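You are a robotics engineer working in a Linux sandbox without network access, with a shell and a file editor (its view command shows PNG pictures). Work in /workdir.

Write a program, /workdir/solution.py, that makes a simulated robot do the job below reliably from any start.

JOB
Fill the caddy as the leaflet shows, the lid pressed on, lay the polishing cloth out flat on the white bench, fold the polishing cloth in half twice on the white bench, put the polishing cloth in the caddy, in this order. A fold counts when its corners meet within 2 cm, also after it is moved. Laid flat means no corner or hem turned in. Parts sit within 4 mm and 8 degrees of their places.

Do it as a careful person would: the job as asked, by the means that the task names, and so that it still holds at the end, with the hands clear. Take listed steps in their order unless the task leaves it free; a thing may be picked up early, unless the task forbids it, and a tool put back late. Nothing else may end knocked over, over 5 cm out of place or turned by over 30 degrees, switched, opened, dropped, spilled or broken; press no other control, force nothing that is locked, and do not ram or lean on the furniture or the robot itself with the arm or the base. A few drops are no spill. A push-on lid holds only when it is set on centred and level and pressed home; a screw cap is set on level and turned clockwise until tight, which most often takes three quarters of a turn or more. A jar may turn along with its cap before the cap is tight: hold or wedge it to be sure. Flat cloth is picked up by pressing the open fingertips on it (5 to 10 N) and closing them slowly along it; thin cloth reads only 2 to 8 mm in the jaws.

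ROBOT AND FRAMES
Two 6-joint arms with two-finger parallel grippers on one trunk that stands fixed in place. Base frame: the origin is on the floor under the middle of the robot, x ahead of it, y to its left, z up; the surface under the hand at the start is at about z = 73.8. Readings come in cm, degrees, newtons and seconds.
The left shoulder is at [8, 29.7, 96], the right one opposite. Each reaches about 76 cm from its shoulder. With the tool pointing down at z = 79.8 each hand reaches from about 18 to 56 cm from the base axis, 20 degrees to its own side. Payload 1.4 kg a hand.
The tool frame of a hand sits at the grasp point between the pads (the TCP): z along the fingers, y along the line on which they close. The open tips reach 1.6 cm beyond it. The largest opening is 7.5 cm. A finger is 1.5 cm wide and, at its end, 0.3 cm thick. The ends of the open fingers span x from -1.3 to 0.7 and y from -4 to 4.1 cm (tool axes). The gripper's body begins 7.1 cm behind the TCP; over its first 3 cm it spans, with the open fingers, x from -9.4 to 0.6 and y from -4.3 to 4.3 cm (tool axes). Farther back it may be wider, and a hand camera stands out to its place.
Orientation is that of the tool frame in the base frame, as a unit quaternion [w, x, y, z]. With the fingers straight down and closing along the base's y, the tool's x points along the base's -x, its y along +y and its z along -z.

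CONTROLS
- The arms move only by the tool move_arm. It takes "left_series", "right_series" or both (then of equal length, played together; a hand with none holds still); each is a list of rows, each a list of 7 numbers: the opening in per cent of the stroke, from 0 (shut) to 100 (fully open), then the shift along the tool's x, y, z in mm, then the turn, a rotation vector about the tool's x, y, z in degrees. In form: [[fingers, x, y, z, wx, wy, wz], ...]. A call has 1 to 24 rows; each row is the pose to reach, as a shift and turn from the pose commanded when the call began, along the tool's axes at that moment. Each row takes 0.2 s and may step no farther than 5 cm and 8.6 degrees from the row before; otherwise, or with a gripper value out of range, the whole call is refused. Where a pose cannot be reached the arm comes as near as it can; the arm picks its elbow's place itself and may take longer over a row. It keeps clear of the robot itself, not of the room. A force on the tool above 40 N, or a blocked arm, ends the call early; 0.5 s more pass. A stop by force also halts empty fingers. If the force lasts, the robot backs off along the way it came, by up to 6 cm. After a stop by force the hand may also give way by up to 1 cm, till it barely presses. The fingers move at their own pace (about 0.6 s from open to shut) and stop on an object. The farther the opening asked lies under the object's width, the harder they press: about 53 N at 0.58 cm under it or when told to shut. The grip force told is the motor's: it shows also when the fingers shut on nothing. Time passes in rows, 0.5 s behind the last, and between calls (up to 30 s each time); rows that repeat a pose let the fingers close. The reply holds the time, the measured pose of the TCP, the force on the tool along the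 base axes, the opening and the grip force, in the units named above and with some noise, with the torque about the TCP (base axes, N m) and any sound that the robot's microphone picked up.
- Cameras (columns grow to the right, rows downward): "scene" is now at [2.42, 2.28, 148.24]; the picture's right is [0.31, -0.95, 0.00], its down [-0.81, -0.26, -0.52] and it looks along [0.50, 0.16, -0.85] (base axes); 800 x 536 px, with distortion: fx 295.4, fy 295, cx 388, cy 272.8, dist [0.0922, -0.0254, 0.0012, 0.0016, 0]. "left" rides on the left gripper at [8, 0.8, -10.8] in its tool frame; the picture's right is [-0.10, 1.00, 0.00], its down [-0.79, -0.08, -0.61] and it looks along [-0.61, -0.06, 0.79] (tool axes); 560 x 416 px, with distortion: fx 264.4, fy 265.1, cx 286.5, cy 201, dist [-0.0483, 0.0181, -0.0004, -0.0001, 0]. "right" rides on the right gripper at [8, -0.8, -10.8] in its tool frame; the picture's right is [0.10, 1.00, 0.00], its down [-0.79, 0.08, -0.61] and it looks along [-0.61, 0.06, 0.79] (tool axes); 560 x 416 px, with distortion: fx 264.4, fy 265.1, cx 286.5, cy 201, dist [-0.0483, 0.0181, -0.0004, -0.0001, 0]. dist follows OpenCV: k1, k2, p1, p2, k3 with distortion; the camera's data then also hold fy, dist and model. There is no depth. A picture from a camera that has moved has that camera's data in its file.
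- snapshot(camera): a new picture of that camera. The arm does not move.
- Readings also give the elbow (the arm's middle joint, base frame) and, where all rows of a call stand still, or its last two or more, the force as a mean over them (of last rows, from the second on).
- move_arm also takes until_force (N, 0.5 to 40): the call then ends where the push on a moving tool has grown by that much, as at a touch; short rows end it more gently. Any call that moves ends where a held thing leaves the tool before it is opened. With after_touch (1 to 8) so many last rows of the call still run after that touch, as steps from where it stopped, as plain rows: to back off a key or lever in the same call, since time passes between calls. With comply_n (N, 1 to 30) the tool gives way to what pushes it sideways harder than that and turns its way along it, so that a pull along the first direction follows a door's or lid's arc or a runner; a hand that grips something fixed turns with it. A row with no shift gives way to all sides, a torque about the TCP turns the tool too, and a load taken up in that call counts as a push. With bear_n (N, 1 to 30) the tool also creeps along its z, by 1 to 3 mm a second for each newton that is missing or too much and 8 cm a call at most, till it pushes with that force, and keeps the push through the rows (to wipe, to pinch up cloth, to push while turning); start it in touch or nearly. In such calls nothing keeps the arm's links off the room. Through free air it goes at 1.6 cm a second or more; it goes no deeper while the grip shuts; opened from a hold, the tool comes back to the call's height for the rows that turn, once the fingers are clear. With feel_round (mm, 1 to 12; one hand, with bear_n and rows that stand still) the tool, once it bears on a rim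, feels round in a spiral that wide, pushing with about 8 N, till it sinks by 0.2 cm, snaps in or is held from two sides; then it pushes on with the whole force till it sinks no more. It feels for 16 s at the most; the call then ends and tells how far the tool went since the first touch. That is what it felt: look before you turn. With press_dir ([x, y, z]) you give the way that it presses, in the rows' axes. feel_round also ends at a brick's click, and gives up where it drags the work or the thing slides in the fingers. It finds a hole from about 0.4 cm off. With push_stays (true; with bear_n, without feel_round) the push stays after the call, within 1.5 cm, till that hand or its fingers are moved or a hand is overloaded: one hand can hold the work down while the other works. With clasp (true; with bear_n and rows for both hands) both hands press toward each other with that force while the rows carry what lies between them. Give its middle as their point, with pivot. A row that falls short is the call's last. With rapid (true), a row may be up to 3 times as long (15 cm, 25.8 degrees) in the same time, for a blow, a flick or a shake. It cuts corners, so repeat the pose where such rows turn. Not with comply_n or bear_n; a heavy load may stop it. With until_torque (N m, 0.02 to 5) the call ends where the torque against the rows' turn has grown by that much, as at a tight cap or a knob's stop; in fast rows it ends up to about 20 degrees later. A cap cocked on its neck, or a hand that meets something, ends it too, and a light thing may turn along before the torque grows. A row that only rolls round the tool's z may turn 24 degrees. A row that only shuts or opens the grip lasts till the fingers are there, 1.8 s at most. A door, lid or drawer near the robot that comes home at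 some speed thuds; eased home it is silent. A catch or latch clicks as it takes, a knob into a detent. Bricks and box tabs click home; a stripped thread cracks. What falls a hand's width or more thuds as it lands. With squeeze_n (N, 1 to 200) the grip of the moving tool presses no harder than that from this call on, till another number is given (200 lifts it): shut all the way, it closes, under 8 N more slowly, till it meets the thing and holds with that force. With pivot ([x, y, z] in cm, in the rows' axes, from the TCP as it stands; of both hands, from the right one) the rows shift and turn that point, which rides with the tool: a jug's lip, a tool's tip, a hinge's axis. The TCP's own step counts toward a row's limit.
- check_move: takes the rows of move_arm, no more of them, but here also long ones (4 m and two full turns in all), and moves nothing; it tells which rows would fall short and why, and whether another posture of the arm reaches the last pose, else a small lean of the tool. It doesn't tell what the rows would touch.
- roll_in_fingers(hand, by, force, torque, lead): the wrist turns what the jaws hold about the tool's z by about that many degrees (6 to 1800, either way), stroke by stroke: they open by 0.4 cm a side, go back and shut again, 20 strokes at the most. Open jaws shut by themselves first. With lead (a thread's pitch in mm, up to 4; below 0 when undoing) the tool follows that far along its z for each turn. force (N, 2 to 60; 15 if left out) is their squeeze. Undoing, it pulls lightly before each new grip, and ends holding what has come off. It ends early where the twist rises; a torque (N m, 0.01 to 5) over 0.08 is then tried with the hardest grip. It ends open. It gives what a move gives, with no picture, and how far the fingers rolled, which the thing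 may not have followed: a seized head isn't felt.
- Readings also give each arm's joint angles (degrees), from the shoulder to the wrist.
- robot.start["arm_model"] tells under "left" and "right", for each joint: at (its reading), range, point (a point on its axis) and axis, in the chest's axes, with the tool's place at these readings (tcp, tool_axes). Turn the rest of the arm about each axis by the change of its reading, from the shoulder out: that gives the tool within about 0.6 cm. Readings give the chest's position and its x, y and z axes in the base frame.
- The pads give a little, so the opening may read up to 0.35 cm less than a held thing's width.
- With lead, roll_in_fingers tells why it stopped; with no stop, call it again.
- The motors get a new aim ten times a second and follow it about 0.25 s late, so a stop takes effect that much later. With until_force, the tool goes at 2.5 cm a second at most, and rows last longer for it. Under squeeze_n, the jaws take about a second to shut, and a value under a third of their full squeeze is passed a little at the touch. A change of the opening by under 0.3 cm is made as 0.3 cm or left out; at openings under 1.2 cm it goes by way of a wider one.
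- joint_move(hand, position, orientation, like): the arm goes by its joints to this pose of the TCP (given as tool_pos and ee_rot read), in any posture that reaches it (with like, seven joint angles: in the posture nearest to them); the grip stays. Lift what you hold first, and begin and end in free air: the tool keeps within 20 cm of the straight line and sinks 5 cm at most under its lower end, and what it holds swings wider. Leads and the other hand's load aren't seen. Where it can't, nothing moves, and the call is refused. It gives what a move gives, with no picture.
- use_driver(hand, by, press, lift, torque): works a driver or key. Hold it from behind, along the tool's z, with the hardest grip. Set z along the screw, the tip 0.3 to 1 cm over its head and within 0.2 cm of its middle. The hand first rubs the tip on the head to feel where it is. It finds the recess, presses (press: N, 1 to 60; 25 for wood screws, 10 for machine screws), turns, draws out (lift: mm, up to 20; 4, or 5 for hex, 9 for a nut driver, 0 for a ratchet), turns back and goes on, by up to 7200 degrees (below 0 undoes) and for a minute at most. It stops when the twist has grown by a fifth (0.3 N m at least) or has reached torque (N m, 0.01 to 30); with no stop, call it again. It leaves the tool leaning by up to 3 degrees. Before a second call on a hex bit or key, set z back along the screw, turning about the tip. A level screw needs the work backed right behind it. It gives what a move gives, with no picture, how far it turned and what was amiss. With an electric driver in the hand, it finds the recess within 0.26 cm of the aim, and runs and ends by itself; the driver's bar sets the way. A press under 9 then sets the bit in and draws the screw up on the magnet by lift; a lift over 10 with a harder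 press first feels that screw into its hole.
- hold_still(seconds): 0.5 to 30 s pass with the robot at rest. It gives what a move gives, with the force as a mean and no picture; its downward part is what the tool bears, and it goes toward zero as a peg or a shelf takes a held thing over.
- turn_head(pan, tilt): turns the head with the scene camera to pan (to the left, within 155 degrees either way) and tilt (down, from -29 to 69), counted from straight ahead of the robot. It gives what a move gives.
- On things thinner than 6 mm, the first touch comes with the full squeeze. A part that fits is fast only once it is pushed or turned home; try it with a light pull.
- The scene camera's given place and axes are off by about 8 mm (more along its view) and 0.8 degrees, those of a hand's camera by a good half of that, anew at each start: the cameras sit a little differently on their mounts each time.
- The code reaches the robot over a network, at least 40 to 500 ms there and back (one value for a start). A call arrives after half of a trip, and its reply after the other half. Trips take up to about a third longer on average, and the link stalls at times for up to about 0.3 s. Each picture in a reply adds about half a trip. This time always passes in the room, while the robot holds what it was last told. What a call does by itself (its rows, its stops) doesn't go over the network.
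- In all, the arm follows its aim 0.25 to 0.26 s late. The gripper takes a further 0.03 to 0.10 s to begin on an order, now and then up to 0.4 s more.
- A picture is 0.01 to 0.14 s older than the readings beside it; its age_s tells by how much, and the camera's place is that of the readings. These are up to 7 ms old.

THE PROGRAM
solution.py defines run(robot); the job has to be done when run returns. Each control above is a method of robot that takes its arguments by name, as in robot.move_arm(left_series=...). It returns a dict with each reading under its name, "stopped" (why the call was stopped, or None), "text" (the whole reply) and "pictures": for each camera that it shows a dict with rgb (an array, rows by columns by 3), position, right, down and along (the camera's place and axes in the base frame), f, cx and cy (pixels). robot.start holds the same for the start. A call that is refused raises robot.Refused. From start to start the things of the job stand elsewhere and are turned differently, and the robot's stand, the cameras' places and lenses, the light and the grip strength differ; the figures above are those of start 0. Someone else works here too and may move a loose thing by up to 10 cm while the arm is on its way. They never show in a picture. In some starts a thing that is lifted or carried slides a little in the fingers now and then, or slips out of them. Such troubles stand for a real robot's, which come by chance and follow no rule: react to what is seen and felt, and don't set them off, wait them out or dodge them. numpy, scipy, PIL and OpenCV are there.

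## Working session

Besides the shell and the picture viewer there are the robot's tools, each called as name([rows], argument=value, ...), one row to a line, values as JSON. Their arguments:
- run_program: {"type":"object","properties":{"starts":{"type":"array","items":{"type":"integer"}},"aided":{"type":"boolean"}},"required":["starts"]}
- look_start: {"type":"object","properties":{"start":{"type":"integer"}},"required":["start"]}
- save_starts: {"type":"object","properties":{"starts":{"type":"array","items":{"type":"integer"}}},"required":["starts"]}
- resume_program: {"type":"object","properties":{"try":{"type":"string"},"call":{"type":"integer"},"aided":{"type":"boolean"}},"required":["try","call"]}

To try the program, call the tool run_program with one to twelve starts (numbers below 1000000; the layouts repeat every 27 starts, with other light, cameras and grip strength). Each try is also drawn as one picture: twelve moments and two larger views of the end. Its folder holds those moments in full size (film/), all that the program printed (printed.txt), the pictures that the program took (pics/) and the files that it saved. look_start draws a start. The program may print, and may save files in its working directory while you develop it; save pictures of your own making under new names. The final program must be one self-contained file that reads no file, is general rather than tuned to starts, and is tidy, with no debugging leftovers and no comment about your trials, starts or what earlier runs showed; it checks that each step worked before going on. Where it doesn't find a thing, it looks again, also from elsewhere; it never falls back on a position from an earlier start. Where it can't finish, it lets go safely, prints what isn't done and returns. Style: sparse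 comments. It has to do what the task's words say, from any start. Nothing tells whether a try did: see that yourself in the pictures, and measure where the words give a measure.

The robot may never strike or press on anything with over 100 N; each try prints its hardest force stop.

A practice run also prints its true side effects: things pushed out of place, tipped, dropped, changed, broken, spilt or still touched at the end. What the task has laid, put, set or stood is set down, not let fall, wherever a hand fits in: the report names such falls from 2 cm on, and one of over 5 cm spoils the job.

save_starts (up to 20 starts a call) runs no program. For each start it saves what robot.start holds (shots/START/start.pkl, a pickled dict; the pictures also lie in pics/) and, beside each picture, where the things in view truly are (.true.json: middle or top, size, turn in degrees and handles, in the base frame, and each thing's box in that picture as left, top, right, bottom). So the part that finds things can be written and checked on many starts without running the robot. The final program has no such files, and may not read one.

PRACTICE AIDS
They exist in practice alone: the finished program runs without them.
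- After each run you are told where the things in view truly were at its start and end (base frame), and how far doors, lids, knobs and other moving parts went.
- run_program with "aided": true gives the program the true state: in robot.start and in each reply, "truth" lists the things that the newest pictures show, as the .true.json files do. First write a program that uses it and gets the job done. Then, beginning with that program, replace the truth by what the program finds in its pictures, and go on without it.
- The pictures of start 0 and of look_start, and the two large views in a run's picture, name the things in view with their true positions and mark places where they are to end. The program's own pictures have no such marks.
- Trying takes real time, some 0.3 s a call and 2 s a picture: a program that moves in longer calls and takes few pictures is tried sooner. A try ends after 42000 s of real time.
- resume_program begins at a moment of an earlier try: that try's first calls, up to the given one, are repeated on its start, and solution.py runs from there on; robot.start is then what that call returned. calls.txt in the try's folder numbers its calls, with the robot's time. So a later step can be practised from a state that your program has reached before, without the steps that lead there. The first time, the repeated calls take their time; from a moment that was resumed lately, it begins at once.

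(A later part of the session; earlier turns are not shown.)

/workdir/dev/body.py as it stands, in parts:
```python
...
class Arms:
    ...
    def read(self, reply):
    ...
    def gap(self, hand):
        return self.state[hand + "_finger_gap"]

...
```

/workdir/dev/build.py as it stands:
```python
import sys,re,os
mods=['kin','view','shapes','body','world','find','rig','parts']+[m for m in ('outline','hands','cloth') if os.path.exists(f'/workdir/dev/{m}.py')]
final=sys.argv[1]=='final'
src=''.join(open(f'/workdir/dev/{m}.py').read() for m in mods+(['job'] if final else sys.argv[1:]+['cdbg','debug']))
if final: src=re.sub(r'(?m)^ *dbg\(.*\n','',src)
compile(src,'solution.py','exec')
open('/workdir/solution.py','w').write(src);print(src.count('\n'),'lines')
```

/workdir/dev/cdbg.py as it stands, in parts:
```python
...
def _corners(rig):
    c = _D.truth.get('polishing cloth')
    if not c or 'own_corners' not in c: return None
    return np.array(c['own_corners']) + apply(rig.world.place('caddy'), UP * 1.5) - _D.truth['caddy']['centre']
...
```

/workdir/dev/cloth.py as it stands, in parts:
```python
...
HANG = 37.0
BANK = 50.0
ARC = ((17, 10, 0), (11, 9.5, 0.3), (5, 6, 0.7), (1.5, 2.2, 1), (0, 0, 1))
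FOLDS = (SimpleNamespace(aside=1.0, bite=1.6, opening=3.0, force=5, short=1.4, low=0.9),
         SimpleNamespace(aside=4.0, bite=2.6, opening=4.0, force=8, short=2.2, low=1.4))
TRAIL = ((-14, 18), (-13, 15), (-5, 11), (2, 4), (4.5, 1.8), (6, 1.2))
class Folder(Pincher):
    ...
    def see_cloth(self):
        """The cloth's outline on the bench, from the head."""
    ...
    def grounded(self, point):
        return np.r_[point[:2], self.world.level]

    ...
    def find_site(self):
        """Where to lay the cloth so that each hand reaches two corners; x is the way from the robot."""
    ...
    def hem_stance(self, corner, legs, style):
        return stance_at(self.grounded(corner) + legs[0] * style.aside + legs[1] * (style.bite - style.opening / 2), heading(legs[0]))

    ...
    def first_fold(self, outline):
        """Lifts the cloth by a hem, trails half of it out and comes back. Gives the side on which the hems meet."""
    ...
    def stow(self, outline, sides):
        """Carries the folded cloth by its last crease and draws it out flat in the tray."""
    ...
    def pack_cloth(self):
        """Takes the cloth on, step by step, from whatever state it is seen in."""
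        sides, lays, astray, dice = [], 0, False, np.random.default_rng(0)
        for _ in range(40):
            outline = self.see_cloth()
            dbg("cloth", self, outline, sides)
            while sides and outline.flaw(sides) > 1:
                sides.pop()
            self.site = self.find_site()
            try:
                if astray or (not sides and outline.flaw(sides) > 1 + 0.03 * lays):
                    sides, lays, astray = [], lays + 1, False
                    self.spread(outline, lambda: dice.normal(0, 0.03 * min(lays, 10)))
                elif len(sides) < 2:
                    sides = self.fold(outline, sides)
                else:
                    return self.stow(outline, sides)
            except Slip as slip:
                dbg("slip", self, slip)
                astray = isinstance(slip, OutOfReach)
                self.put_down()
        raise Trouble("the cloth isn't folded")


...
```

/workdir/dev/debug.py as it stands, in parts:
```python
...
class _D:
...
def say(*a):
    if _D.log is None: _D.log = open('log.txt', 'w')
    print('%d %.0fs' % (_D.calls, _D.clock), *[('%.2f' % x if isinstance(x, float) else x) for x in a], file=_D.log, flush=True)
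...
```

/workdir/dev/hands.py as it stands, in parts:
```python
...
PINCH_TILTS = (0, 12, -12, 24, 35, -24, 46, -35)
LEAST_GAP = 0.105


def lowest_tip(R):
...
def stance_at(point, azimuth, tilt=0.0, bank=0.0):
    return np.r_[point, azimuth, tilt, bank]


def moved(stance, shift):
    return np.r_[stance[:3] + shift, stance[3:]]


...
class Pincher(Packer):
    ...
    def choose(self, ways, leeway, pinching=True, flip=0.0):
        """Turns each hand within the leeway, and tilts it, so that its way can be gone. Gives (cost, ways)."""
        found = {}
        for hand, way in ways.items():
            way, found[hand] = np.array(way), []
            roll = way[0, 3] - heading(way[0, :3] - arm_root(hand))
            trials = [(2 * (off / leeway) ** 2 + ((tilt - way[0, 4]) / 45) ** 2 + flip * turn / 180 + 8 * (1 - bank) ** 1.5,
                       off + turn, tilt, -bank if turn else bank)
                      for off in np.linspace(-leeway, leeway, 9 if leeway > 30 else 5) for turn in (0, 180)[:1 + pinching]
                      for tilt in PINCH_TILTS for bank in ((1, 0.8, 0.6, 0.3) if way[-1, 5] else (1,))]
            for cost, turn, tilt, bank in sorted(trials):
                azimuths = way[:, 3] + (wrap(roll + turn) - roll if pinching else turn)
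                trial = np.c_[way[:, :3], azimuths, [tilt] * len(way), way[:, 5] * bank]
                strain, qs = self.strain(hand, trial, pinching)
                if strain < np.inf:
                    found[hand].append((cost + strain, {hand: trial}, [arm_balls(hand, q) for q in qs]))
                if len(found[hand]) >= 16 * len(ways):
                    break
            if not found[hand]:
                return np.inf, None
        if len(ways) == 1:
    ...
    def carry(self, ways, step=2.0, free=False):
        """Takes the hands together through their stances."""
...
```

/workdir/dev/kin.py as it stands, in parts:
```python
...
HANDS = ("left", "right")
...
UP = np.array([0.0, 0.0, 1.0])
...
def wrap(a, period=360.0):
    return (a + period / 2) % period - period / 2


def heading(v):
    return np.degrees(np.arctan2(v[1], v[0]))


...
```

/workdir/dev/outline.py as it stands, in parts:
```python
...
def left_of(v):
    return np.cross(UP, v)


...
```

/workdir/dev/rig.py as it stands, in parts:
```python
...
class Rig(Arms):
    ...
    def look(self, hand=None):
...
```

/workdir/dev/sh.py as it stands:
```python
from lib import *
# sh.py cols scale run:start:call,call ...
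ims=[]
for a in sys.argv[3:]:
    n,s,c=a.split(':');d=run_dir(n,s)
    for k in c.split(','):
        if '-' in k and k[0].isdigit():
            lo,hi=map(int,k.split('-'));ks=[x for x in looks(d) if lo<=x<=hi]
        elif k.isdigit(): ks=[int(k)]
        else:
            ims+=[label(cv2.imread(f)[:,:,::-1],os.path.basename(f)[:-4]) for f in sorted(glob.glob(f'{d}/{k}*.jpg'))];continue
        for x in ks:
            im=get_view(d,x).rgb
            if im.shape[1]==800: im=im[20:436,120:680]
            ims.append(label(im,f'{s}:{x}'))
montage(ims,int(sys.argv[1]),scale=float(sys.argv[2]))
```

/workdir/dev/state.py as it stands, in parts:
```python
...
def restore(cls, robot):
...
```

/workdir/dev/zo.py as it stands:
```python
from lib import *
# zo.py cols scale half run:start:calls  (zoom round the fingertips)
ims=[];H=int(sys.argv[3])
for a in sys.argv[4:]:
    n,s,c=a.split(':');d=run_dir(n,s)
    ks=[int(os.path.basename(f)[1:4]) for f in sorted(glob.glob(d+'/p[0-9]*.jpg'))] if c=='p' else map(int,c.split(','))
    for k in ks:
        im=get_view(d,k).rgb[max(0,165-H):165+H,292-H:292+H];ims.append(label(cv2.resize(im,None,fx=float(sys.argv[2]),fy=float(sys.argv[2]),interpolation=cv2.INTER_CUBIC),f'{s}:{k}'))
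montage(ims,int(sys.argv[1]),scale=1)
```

resume_program(try="035_start7", call=376, aided=true)

```text
start 7: the program ran to its end; ended at 702 s after 42 calls; force stops 0; side effects: none; picture: runs/036_start7/film.png
truly, at the start (base frame, cm): caddy middle [53.3, -23.3, 76.4], turned -96.0 degrees; beeswax tin middle [61.7, 17.6, 77.1], turned 18.0 degrees; round wax brush middle [64.2, 10.0, 80.4], turned 146.0 degrees; small oil flask middle [54.2, 3.0, 79.1], turned -13.0 degrees; cork block middle [45.8, 9.5, 77.3], turned -10.0 degrees; tin lid middle [53.8, 25.2, 75.5], turned -84.0 degrees; polishing cloth middle [39.6, 37.1, 77.3], its own corners [[42.9, 33.4, 75.0], [48.8, 41.9, 75.8], [41.4, 41.6, 79.3], [27.8, 36.1, 75.1]], 20% lying open; white bench top [61.0, 10.1, 75.0], turned -82.0 degrees; caddy top [49.3, -22.9, 75.5], turned -96.0 degrees; brush stand middle [56.0, -3.8, 76.1], turned -82.0 degrees
truly, at the end (base frame, cm): caddy middle [53.3, -23.3, 76.4], turned -96.0 degrees; beeswax tin middle [64.7, -17.2, 77.7], turned -47.0 degrees; round wax brush middle [64.2, -22.4, 81.0], turned 71.0 degrees; small oil flask middle [63.9, -26.9, 79.7], turned 11.0 degrees; cork block middle [63.2, -32.2, 77.9], turned -96.0 degrees; tin lid middle [64.7, -17.2, 79.6], turned -148.0 degrees; polishing cloth middle [47.8, 22.7, 75.2], its own corners [[45.3, 38.9, 75.6], [36.7, 10.8, 75.7], [37.5, 10.8, 75.6], [45.8, 38.7, 75.7]], 52% lying open; white bench top [61.0, 10.1, 75.0], turned -82.0 degrees; caddy top [49.3, -22.9, 75.5], turned -96.0 degrees; brush stand middle [56.0, -3.8, 76.1], turned -82.0 degrees; leaflet middle [81.5, 1.6, 88.2], turned -82.0 degrees
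 real 85s
```

```bash
cd /workdir; dev/lg 36 7 0 999 'follow\|route\| obs \|touch\|STAGE\| inf \|^ ' 190 | head -50; python dev/zo.py 4 1.6 120 36:7:p
```

```text
3 636s TRIAL 0 4 8 4 2.60 8
5 641s corner [-0.17 -0.07] seen-true [-0.6 0.01 -0.31]
11 650s pinch left 0.21 [-15.35 0. -8. ]
13 650s DOWN l z 4.0 0.21 0[-3.2 -1.2 3.7] 3[-2.4 -0.9 4.1] MEET pairs [0.88 1. ] all 28.2
19 661s TRIAL 1 4 12 4 3.00 8
21 666s corner [-0.59 -0.49] seen-true [-0.88 -1.03 -0.9 ]
28 675s pinch left 0.21 [-17.11 0. 12. ]
30 676s DOWN l z 3.8 0.21 1[-3.6 -1. 3.6] 2[-3.1 -0.8 3.8] MEET pairs [0.52 0.64] all 28.0
36 687s TRIAL 0 10 5 4 2.60 14
38 692s corner None seen-true 
38 692s the cloth wasn't where it had been seen
40 697s TRIAL 1 10 8 3 2.00 8
42 702s corner None seen-true 
42 702s the cloth wasn't where it had been seen
```

View /workdir/v/a.png

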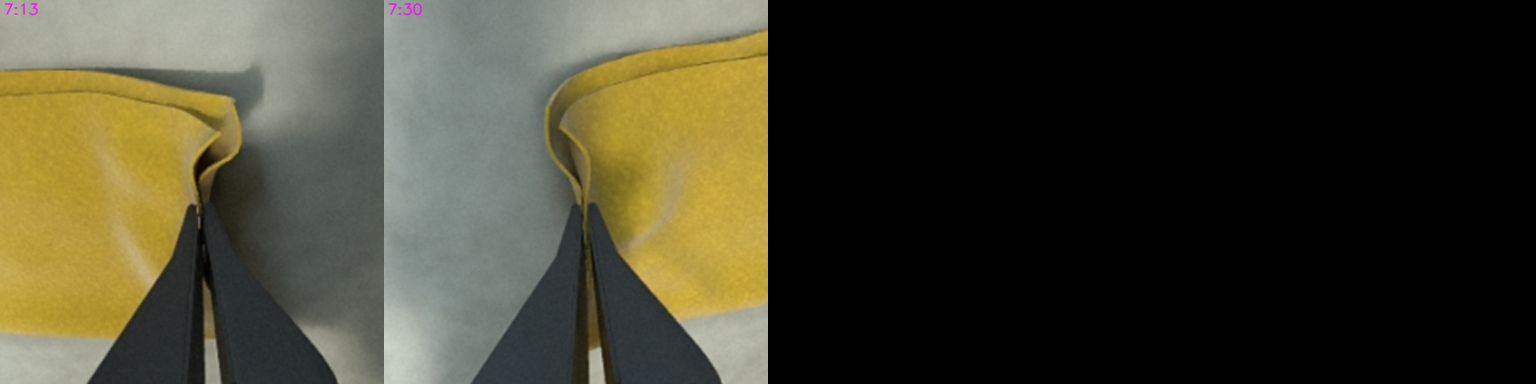

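```bash
cd /workdir/dev; python - <<'E'
s=open('hands.py').read()
s=s.replace('''+ 8 * (1 - bank) ** 1.5,
                       off + turn, tilt, -bank if turn else bank)''','''+ 8 * (1 - bank / BANK) ** 1.5,
                       off, turn, tilt, bank)''')
s=s.replace("for bank in ((1, 0.8, 0.6, 0.3) if way[-1, 5] else (1,))]","for bank in (BANK, 40, 30, 15)[:4 if way[-1, 5] else 1]]")
s=s.replace("for cost, turn, tilt, bank in sorted(trials):","for cost, off, turn, tilt, bank in sorted(trials):")
s=s.replace("(wrap(roll + turn) - roll if pinching else turn)","(wrap(roll + off + turn) - roll if pinching else off)")
s=s.replace("way[:, 5] * bank]","np.clip(way[:, 5], -bank, bank) * (-1 if turn else 1)]")
s=s.replace("LEAST_GAP = 0.105\n","LEAST_GAP = 0.105\nBANK = 50\n")
open('hands.py','w').write(s)
c=open('cloth.py').read()
c=c.replace("BANK = 50.0\n","")
c=c.replace("opening=3.0, force=5, short=1.4,","opening=3.0, bank=4, force=5, short=0.5,").replace("bite=2.6, opening=4.0, force=8, short=2.2,","bite=2.8, opening=4.0, bank=10, force=8, short=1.6,")
c=c.replace('''        return stance_at(self.grounded(corner) + legs[0] * style.aside + legs[1] * (style.bite - style.opening / 2), heading(legs[0]))''','''        """For pinching across a hem; banked, so that the outer finger gets under it."""
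        point = self.grounded(corner) + legs[0] * style.aside + legs[1] * (style.bite - style.opening / 2)
        return stance_at(point, heading(legs[0]), bank=style.bank * left_of(legs[0]) @ legs[1])''')
c=c.replace('''                    return self.stow(outline, sides)''','''                    return self.stow(outline, sides)''')
open('cloth.py','w').write(c)
E
cd ..; python dev/build.py state c1
```

```text
2512 lines
```

resume_program(try="031_start7", call=333, aided=true)

```text
start 7: the program ran to its end; ended at 633 s after 42 calls; force stops 0; side effects: none; picture: runs/037_start7/film.png
truly, at the start (base frame, cm): caddy middle [53.3, -23.3, 76.4], turned -96.0 degrees; beeswax tin middle [61.7, 17.6, 77.1], turned 18.0 degrees; round wax brush middle [64.2, 10.0, 80.4], turned 146.0 degrees; small oil flask middle [54.2, 3.0, 79.1], turned -13.0 degrees; cork block middle [45.8, 9.5, 77.3], turned -10.0 degrees; tin lid middle [53.8, 25.2, 75.5], turned -84.0 degrees; polishing cloth middle [39.6, 37.1, 77.3], its own corners [[42.9, 33.4, 75.0], [48.8, 41.9, 75.8], [41.4, 41.6, 79.3], [27.8, 36.1, 75.1]], 20% lying open; white bench top [61.0, 10.1, 75.0], turned -82.0 degrees; caddy top [49.3, -22.9, 75.5], turned -96.0 degrees; brush stand middle [56.0, -3.8, 76.1], turned -82.0 degrees
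truly, at the end (base frame, cm): caddy middle [53.3, -23.3, 76.4], turned -96.0 degrees; beeswax tin middle [64.7, -17.2, 77.7], turned -47.0 degrees; round wax brush middle [64.2, -22.4, 81.0], turned 71.0 degrees; small oil flask middle [63.9, -26.9, 79.7], turned 11.0 degrees; cork block middle [63.2, -32.2, 77.9], turned -96.0 degrees; tin lid middle [64.7, -17.2, 79.6], turned -148.0 degrees; polishing cloth middle [46.3, 21.4, 75.4], its own corners [[47.9, 35.7, 75.0], [35.1, 9.5, 76.0], [36.0, 9.6, 75.5], [44.4, 37.0, 75.6]], 47% lying open; white bench top [61.0, 10.1, 75.0], turned -82.0 degrees; caddy top [49.3, -22.9, 75.5], turned -96.0 degrees; brush stand middle [56.0, -3.8, 76.1], turned -82.0 degrees
KeyError: 'enough'
a96 F48 real 131s
```

```bash
cd /workdir; dev/lg 37 7 25 999 'follow\|route\| obs \|touch\|STAGE\| inf \|^ ' 190 | head -50; python dev/sh.py 4 0.66 '37:7:p0[3-9],c'
```

```text
25 604s stretch 30.31 27.76
26 605s lay -1.58 l [15.7 18.2]>[21.3 20.2] roll -115>-111 tilt 0 bank 50 lean 0 r [ 6.2 44.2]>[11.9 46.3] roll 21>28 tilt 12 bank -50 lean 0
29 616s corner [-0.7 1.69] seen-true [-0.46 -3.82 -0.13]
30 616s corner [ 1.72 -1.61] seen-true [ 0.08 -0.64 -1.43]
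33 620s DOWN l z 0.7 0.13 0[-1.2 -0.6 0.1] 3[-1.3 -3.6 2.5] MEET pairs [3.83 1.45] all 29.0
34 620s DOWN r z 1.3 0.16 1[-1.2 -1.6 1. ] 2[-1.1 -0.2 0.7] MEET pairs [3.83 1.45] all 29.0
38 624s DOWN l z 11.8 1.43 0[-0.7 1.7 0.1] 3[-1.3 -1.9 0.7] MEET pairs [3.78 1.03] all 29.2
39 624s DOWN r z 10.7 1.35 1[-0.2 0.8 1.1] 2[0.1 1.7 0.6] MEET pairs [3.78 1.03] all 29.2
42 633s CLOTH 1 area 0.48 flaw 1.04 [13.4 30. ] 0.50 1.50 open 0.47 MEET pairs [3.78 1.03] all 29.2
42 633s Traceback (most recent call last):
```

View /workdir/v/a.png

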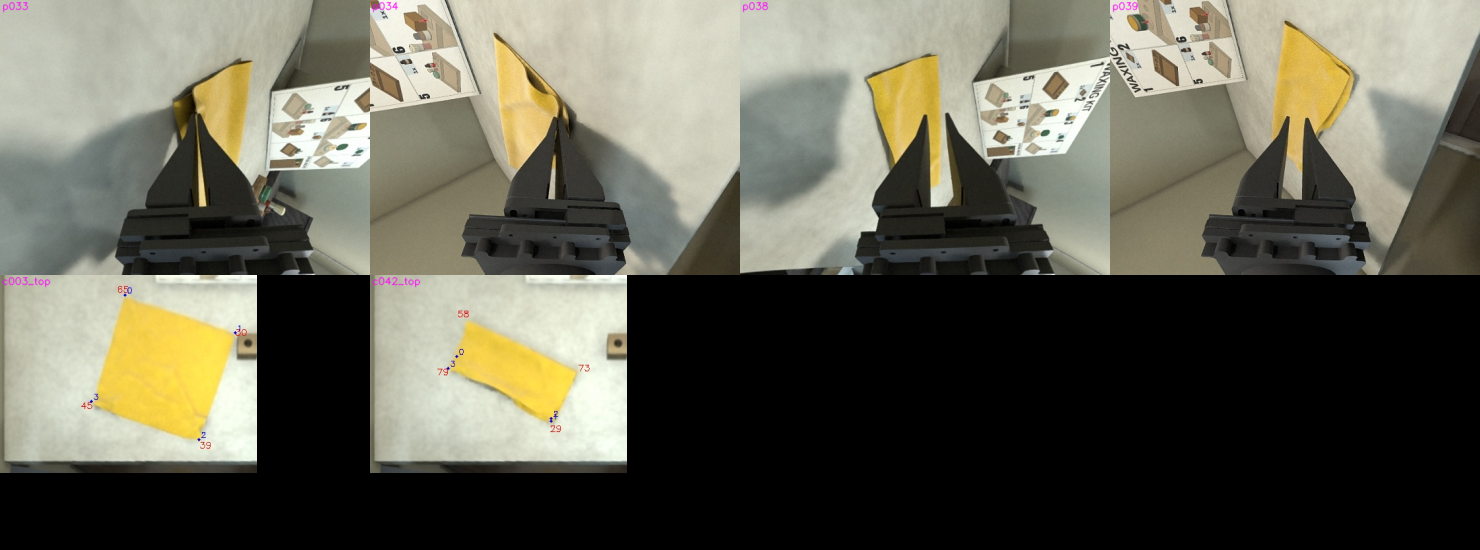

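```bash
cd /workdir; cat > dev/c5.py <<'E'


class Enough(Exception): pass
def run(robot):
    rig = restore(Folder, robot)
    o = rig.see_cloth(); rig.site = S = rig.find_site()
    stretch = rig.stretch
    def stop(): stretch(); raise Enough
    rig.stretch = stop
    try: rig.first_fold(o)
    except Enough: pass
    A = S[:3, :3].T; home = dict(rig.stance)
    def show(tag):
        v = rig.look('left'); cv2.imwrite('p%03d.jpg' % _D.calls, v.rgb[:, :, ::-1]); P = _corners(rig)
        say(tag, np.round(A @ (P[0] - P[3]), 1), np.round(A @ (P[1] - P[2]), 1), rig.gap('left'), rig.gap('right'))
    def go(pts, **k): rig.carry({h: [moved(home[h], A[0] * x + UP * (z - HANG)) for x, z in pts] for h in HANDS}, **k)
    show('hang')
    for amp in (1.0, 2.0):
        go([(amp * (-1) ** k, HANG) for k in range(8)] + [(0, HANG)], step=4.4); show('shake %.0f' % amp)
    go([(x, HANG) for x in (4, -4, 4, -4, 0)], step=4.4); show('swing')
    go([(0, HANG + z) for z in (2, -2, 2, -2, 2, -2, 0)], step=4.4); show('bob')
    go([(-12, 33), (-10, 30.5)]); show('low')
    go([(0, 28)]); show('drag')
    go([(8, 26)]); show('drag')
    go([(14, 16)]); show('laid')
E
python dev/build.py state c5
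```

```text
2529 lines
```

resume_program(try="031_start7", call=333, aided=true)

```text
start 7: the program ran to its end; ended at 639 s after 51 calls; force stops 0; side effects: wk cloth is still touched; picture: runs/038_start7/film.png
truly, at the start (base frame, cm): caddy middle [53.3, -23.3, 76.4], turned -96.0 degrees; beeswax tin middle [61.7, 17.6, 77.1], turned 18.0 degrees; round wax brush middle [64.2, 10.0, 80.4], turned 146.0 degrees; small oil flask middle [54.2, 3.0, 79.1], turned -13.0 degrees; cork block middle [45.8, 9.5, 77.3], turned -10.0 degrees; tin lid middle [53.8, 25.2, 75.5], turned -84.0 degrees; polishing cloth middle [39.6, 37.1, 77.3], its own corners [[42.9, 33.4, 75.0], [48.8, 41.9, 75.8], [41.4, 41.6, 79.3], [27.8, 36.1, 75.1]], 20% lying open; white bench top [61.0, 10.1, 75.0], turned -82.0 degrees; caddy top [49.3, -22.9, 75.5], turned -96.0 degrees; brush stand middle [56.0, -3.8, 76.1], turned -82.0 degrees
truly, at the end (base frame, cm): caddy middle [53.3, -23.3, 76.4], turned -96.0 degrees; polishing cloth middle [57.0, 18.7, 79.7], its own corners [[49.8, 35.1, 75.5], [45.0, 6.3, 76.1], [56.2, 4.1, 90.7], [61.9, 32.3, 91.1]], 49% lying open; white bench top [61.0, 10.1, 75.0], turned -82.0 degrees; brush stand middle [56.0, -3.8, 76.1], turned -82.0 degrees; leaflet middle [81.5, 1.6, 88.2], turned -82.0 degrees
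 real 184s
```

```bash
cd /workdir; dev/lg 38 7 22 999 'follow\|route\| obs \|touch\|STAGE\| inf \|^ ' 190 | head -50; python dev/sh.py 5 0.55 '38:7:p'
```

```text
24 602s corner [ 0.67 -0.54] seen-true [ 0.05 -0.49 -0.03]
30 610s pinch right 0.18 [80.88 12. 0. ]
33 617s stretch 30.31 27.52
35 618s hang [ -1.3 0.5 -29.5] [ 0.8 0.5 -27.9] 0.13 0.18
37 620s shake 1 [ -1. 0.2 -29.5] [ 0.4 0.1 -27.9] 0.13 0.18
39 624s shake 2 [ -2.7 0.5 -29.4] [ -0.3 1.6 -28.1] 0.13 0.18
41 627s swing [ 7.9 -0.8 -28.5] [ 10.4 -0.5 -25.9] 0.13 0.18
43 631s bob [ -2.2 -1. -29.4] [ 1.4 -0.7 -27.7] 0.13 0.18
45 633s low [ -0.8 0. -29.6] [ 2.1 -0.2 -28.7] 0.13 0.18
47 635s drag [ -5.2 0.3 -28.3] [ -0.5 -0.1 -27.9] 0.13 0.18
49 637s drag [ -7.9 0.2 -26.3] [ -6.5 -0.1 -25.9] 0.13 0.18
51 639s laid [-12.4 0.4 -15.6] [-11.4 0. -14.6] 0.13 0.18
```

View /workdir/v/a.png

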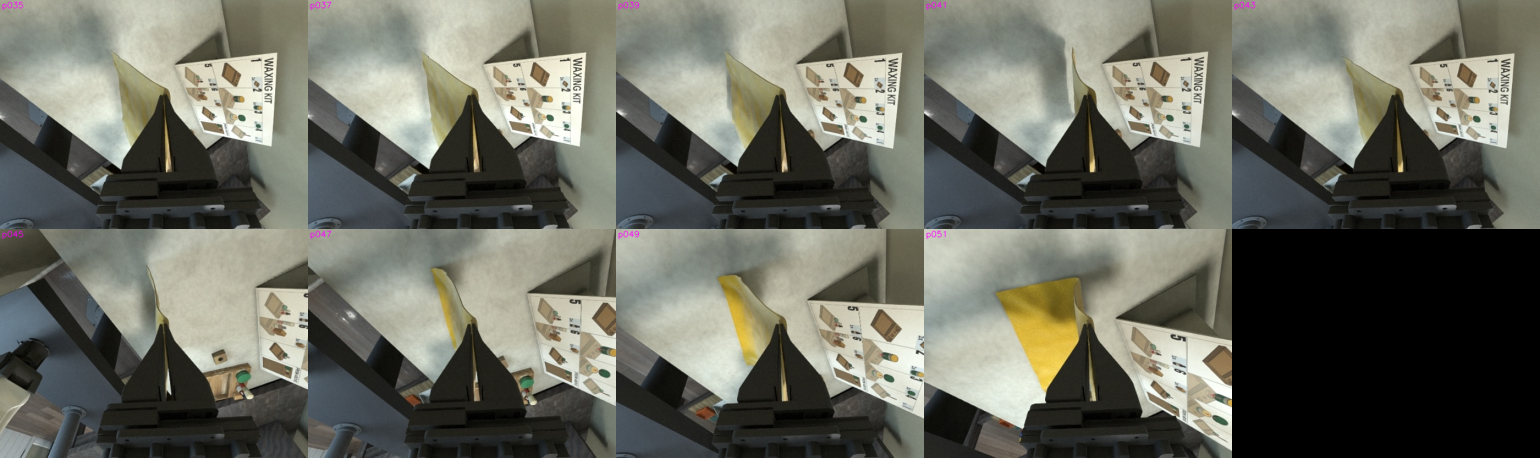

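```bash
cd /workdir/dev; grep -n "TRAY\|CADDY" shapes.py | head; grep -n "def cloth_mask" -A16 find.py; grep -n "def heap_points" -A14 find.py; grep -n "def plane_grid" -A6 *.py | head -9
```

```text
163:def cloth_mask(view, bare=True):
164-    """The larger yellow patches."""
165-    mask = np.uint8((cv2.blur(colour_maps(view)["cloth"], (3, 3)) > 0.5) & bare)
166-    _, labels, stats, _ = cv2.connectedComponentsWithStats(mask)
167-    areas = np.r_[0, stats[1:, cv2.CC_STAT_AREA]]
168-    return (areas > max(40, 0.03 * areas.max()))[labels]
169-
170-
171-def heap_points(view, bench, bare):
172-    """Points in the crumpled cloth, to keep clear of."""
173-    grid = plane_grid(bench @ pose(p=UP * 2), BENCH_HALF, 1.5).reshape(-1, 3)
174-    mask = ndimage.binary_erosion(cloth_mask(view, bare), iterations=3)
175-    return grid[sample(np.float32(mask), view.project(grid)) > 0.5]
171:def heap_points(view, bench, bare):
172-    """Points in the crumpled cloth, to keep clear of."""
173-    grid = plane_grid(bench @ pose(p=UP * 2), BENCH_HALF, 1.5).reshape(-1, 3)
174-    mask = ndimage.binary_erosion(cloth_mask(view, bare), iterations=3)
175-    return grid[sample(np.float32(mask), view.project(grid)) > 0.5]
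find.py:9:def plane_grid(T, half, cell):
find.py-10-    a, b = (np.arange(-h, h + 1e-6, cell) for h in half)
find.py-11-    return apply(T, np.stack([*np.meshgrid(a, b, indexing="ij"), np.zeros((len(a), len(b)))], -1))
find.py-12-
find.py-13-
find.py-14-def find_bench(view, level):
find.py-15-    """The place (x, y, yaw) of a bright rectangle of the bench's size."""
```

```bash
cd /workdir/dev; cat find.py; grep -n "TRAY\|CADDY\|POCKET\|^SHAPES\|^PARTS\|^BENCH\|^LEAF" world.py | head -20
```

```text
# ---------------------------------------------------------------- finding things

def ramp(v, a, b):
    return np.clip((v - a) / (b - a), 0, 1)


def plane_grid(T, half, cell):
    a, b = (np.arange(-h, h + 1e-6, cell) for h in half)
    return apply(T, np.stack([*np.meshgrid(a, b, indexing="ij"), np.zeros((len(a), len(b)))], -1))


def find_bench(view, level):
    """The place (x, y, yaw) of a bright rectangle of the bench's size."""
    bright = np.log(view.smooth.min(2) + 10)
    ahead = heading(view.T[:3, 2])
    deep, wide = np.round(BENCH_HALF).astype(int)
    px = view.project(plane_grid(pose(rot_z(ahead), toward(ahead) * 52 + UP * level), (16, 40), 1.0))
    white = np.percentile(sample(bright, px)[view.shows(px)], 75)
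    best = (-np.inf, None)
    for yaw in ahead + np.arange(-36, 37, 1.5):
        grid = plane_grid(pose(rot_z(yaw), toward(ahead) * 62 + UP * level), (80, 95), 1.0)
        px = view.project(grid)
        seen = ndimage.binary_erosion(view.shows(px), iterations=2) * (90 / norm(grid - view.T[:3, 3])) ** 2
        flat = np.minimum(sample(bright, px) - white, 0)
        pale = (2 * ramp(flat, -1.0, -0.2) - 1) * seen
        score = 2 * ndimage.uniform_filter(pale, (2 * deep, 2 * wide), mode="constant")
        for axis, (half, other) in enumerate(((deep, wide), (wide, deep))):
            rise = np.clip(np.roll(flat, -2, axis) - np.roll(flat, 2, axis), -0.9, 0.9) * seen
            rise = ndimage.uniform_filter1d(rise, 2 * other, 1 - axis, mode="constant")
            rise = ndimage.uniform_filter1d(rise, 3, axis)
            score = score + np.roll(rise, half, axis) - np.roll(rise, -half, axis)
        score, grid = score[deep:-deep, wide:-wide], grid[deep:-deep, wide:-wide]
        at = np.unravel_index(np.argmax(score), score.shape)
        if score[at] > best[0]:
            best = (score[at], [*grid[at][:2], yaw])
    return best[1]


def bench_white(view, bench, bare):
    """The bare bench's colour in a picture, and how much of it shows."""
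    px = view.project(plane_grid(bench @ pose(p=[-12, 0, 0]), (21, 45), 1.5)).reshape(-1, 2)
    colours = sample(view.smooth, px)[view.shows(px) & (sample(np.float32(bare), px) > 0.9)]
    colours = colours[colours.min(1) > 0.62 * colours.max(1)]
    if len(colours) < 40:
        return np.zeros(3), 0.0
    least = colours.min(1)
    low, high = np.percentile(least, [55, 90])
    return colours[(least >= low) & (least <= high)].mean(0), (len(colours) / 1000) ** 2


def colour_maps(view):
    """How much each pixel looks like each colour, judged against the bench's white."""
    if not hasattr(view, "colours"):
        r, g, b = cv2.split(np.log((view.smooth + 6) / (view.white + 6).astype(np.float32)))
        red, gold, light = r - g, g - b, np.maximum(r, g)
        warm = red + gold
        view.colours = {
            "green": ramp(red, -0.06, -0.17),
            "yellow": ramp(gold - red, 0.15, 0.3) * ramp(red, -0.08, 0) * ramp(light, -0.9, -0.5),
            "cloth": ramp(gold - 1.2 * red, 0.15, 0.45) * ramp(red, -0.06, 0.02),
            "red": ramp(red - 0.8 * gold, 0.06, 0.2),
            "brown": ramp(red, 0.03, 0.13) * ramp(light, -0.35, -0.6),
            "black": ramp(light, -0.15, -0.55) * ramp(np.abs(warm), 0.35, 0.2),
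            "wood": ramp(red, 0.03, 0.1) * ramp(warm, 0.12, 0.27) * ramp(gold - 1.5 * red, 0.3, 0.15),
            "olive": ramp(warm, 0.08, 0.2) * ramp(red, -0.02, 0.04) * ramp(light, -0.1, -0.3),
            "pale": ramp(light, -0.95, -0.45) * ramp(np.abs(red), 0.16, 0.08),
            "bristle": ramp(light, -0.5, -0.2) * ramp(np.abs(warm - 0.16), 0.25, 0.08),
        }
    return view.colours


def resting(name, fallen):
    """The poses in which a thing may rest over the origin."""
    shape = SHAPES[name]
    if not fallen:
        return [pose(rot_z(a)) for a in ([0] if isinstance(shape, Lathe) else range(0, 180, 6 if name == "caddy" else 20))]
    if isinstance(shape, Box):
        sides = [(rot_y(90), shape.half[0]), (rot_x(90), shape.half[1])]
    else:
        (foot, _), (belly, z) = shape.profile[0], shape.profile[np.argmax(shape.profile[:, 0])]
        rise = (belly - foot) / z if z > 1 else 0.0
        sides = [(rot_y(90 - np.degrees(rise)), foot + rise * shape.height / 2)]
    return [pose(rot_z(a) @ R, UP * z) @ pose(p=-UP * shape.height / 2)
            for R, z in sides for a in range(0, 360 // len(sides), 15)]


def likely_places(view, name, bench, fallen=False, count=4):
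    """Poses at which the picture has a thing's colours, with other colours round them."""
    shape, maps = SHAPES[name], colour_maps(view)
    cell = 1.5 if name == "caddy" else 0.8 if fallen or isinstance(shape, Box) else 0.5
    grid = plane_grid(bench @ pose(p=[-7, 0, 0]), BENCH_HALF - [7, 0], cell)
    main = max(shape.skin(), key=lambda band: band[0] not in ("pale", "bristle"))[0]
    px = view.project(grid + UP * min(shape.height / 4, 1.0))
    apart = cv2.distanceTransform(np.uint8(cv2.blur(maps[main] * view.clear, (3, 3)) < 0.5), cv2.DIST_L2, 3)
    near = sample(apart, px) < max(shape.radius, shape.height / 2) * view.focal[0] / norm(grid - view.T[:3, 3])
    spots = grid[near & (np.abs(px - view.centre) < 1.1 * view.centre).all(-1)]
    found = []
    for rest in resting(name, fallen) if len(spots) else []:
        shares, sights = [], []
        for colour, P, N in shape.skin():
            P = spots[:, None] + apply(rest, P)
            px = view.project(P)
            facing = ramp((unit(view.T[:3, 3] - P) * (N @ rest[:3, :3].T)).sum(-1), 0.1, 0.5)
            weight = facing * view.shows(px)
            shares.append(((sample(maps[colour], px) * weight).sum(1) + 0.3) / (weight.sum(1) + 0.5))
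            sights.append([weight.sum(1), facing.sum(1)])
        seen, whole = np.sum(sights, 0)
        px = view.project(spots[:, None] + apply(rest, shape.corners))
        ways = ring([0, 0, 0], 1, 12)[0][:, :2]
        outer = np.take_along_axis(px, np.argmax(px @ ways.T, 1)[..., None], 1)
        margin = (0.7 + 0.08 * shape.radius) * view.focal[0] / norm(spots - view.T[:3, 3])
        outer = outer + ways * margin[:, None, None]
        outer = np.concatenate([outer, (outer + np.roll(outer, 1, 1)) / 2], 1)
        spill = (sample(maps[main], outer) * view.shows(outer)).mean(1)
        score = np.prod(shares, 0) ** (1 / len(shares)) * (1 - spill) * ramp(seen / (whole + 1e-6), 0.2, 0.7)
        found += [(score[k], shifted(rest, spots[k]), spots[k]) for k in np.argsort(-score)[:400] if score[k] > 0.3]
    best = []
    for entry in sorted(found, key=lambda e: -e[0]):
        if len(best) < count and all(norm(entry[2] - other[2]) > max(shape.radius, 2.0) for other in best):
            best.append(entry)
    return [entry[:2] for entry in best]


def find_thing(view, name, bench, taken=(), fallen=False):
    """The best pose of a thing on the bench by colours and edges, away from taken spots, and its score."""
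    shape, back = SHAPES[name], inv(view.T)
    spread = np.array([1.2, 1.2, 4.0] if name == "caddy" else [0.5, 0.5, 14.0])
    best = (0.0, None)
    for colour, T in likely_places(view, name, bench, fallen, 2 if name == "caddy" else 4):
        middle = apply(T, UP * shape.height / 2)
        if any(SHAPES[other].distance(apply(inv(at), middle)) < 0 for other, at in taken):
            continue
        for turn in {"caddy": (0, 180), "cork": (0, 45, 90, 135), "stand": (0, 30, 60)}.get(name, (0,)):
            def place(y):
                dx, dy, spin = y[:3] * spread
                moved = middle + [dx, dy, 0] + unit(middle - view.T[:3, 3]) * 0.7 * y[3]
                return pose(rot_z(turn + spin), moved) @ shifted(T, -middle)

            fit = locate(view, shape, lambda y: back @ place(y), 4)
            if fit is not None and fit.support[0] * colour ** 0.5 > best[0]:
                best = (fit.support[0] * colour ** 0.5, place(fit.x * [1, 1, 1, 0]))
    return best


def find_leaflet(view, bench):
    P, D = SHAPES["leaflet"].edges(None)
    spots = plane_grid(bench @ pose(p=[12, 0, 0]), (11, 28), 0.8).reshape(-1, 3)
    maps, best = edge_maps(view), (0.0, None)
    for turn in range(-24, 25, 3):
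        R = bench[:3, :3] @ rot_z(turn)
        px = view.project(spots[:, None] + P @ R.T)
        along = view.project(spots[:, None] + (P + 0.1 * D) @ R.T) - px
        kind = np.round(np.arctan2(along[..., 0], -along[..., 1]) / (np.pi / 8)).astype(int) % 8
        c = np.clip(np.round(px).astype(int), 0, [view.width - 1, view.height - 1])
        score = maps[kind, c[..., 1], c[..., 0]].mean(1)
        if score.max() > best[0]:
            best = (score.max(), pose(R, spots[np.argmax(score)]))
    return best


def cloth_mask(view, bare=True):
    """The larger yellow patches."""
    mask = np.uint8((cv2.blur(colour_maps(view)["cloth"], (3, 3)) > 0.5) & bare)
    _, labels, stats, _ = cv2.connectedComponentsWithStats(mask)
    areas = np.r_[0, stats[1:, cv2.CC_STAT_AREA]]
    return (areas > max(40, 0.03 * areas.max()))[labels]


def heap_points(view, bench, bare):
    """Points in the crumpled cloth, to keep clear of."""
    grid = plane_grid(bench @ pose(p=UP * 2), BENCH_HALF, 1.5).reshape(-1, 3)
    mask = ndimage.binary_erosion(cloth_mask(view, bare), iterations=3)
    return grid[sample(np.float32(mask), view.project(grid)) > 0.5]
5:CADDY_TOP, CADDY_FLOOR = 3.0, 0.6
6:POCKET_ROW = 10.8
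7:POCKET = {"tin": -7.2, "brush": -2.0, "flask": 2.5, "cork": 7.91}
8:TRAY_MIDDLE, TRAY_HALF = np.array([0.0, -4.0, CADDY_FLOOR]), 10.0
9:BENCH_HALF = np.array([34.8, 48.2])
10:LEAFLET_FACE = np.array([[0, -21, 0.2], [14.3, -21, 26.5], [14.3, 21, 26.5], [0, 21, 0.2]])
11:PARTS = ("tin", "lid", "brush", "flask", "cork")
12:SHAPES = {
16:    "caddy": Box([21.4, 29.4, CADDY_TOP], "wood", 0.8, [
17:        ring([POCKET["tin"], POCKET_ROW, CADDY_TOP], 2.8, 48),
18:        ring([POCKET["brush"], POCKET_ROW, CADDY_TOP], 0.99, 28),
19:        ring([POCKET["flask"], POCKET_ROW, CADDY_TOP], 1.7, 36),
20:        stroke(rectangle([POCKET["cork"], POCKET_ROW, CADDY_TOP], [1.95, 2.65]), 0.4, True),
21:        stroke(rectangle([0, TRAY_MIDDLE[1], CADDY_TOP], [TRAY_HALF] * 2), 1.0, True)]),
163:        shape = Sunk(SHAPES[name], CADDY_TOP - CADDY_FLOOR) if on == "caddy" and name in POCKET else SHAPES[name]
```

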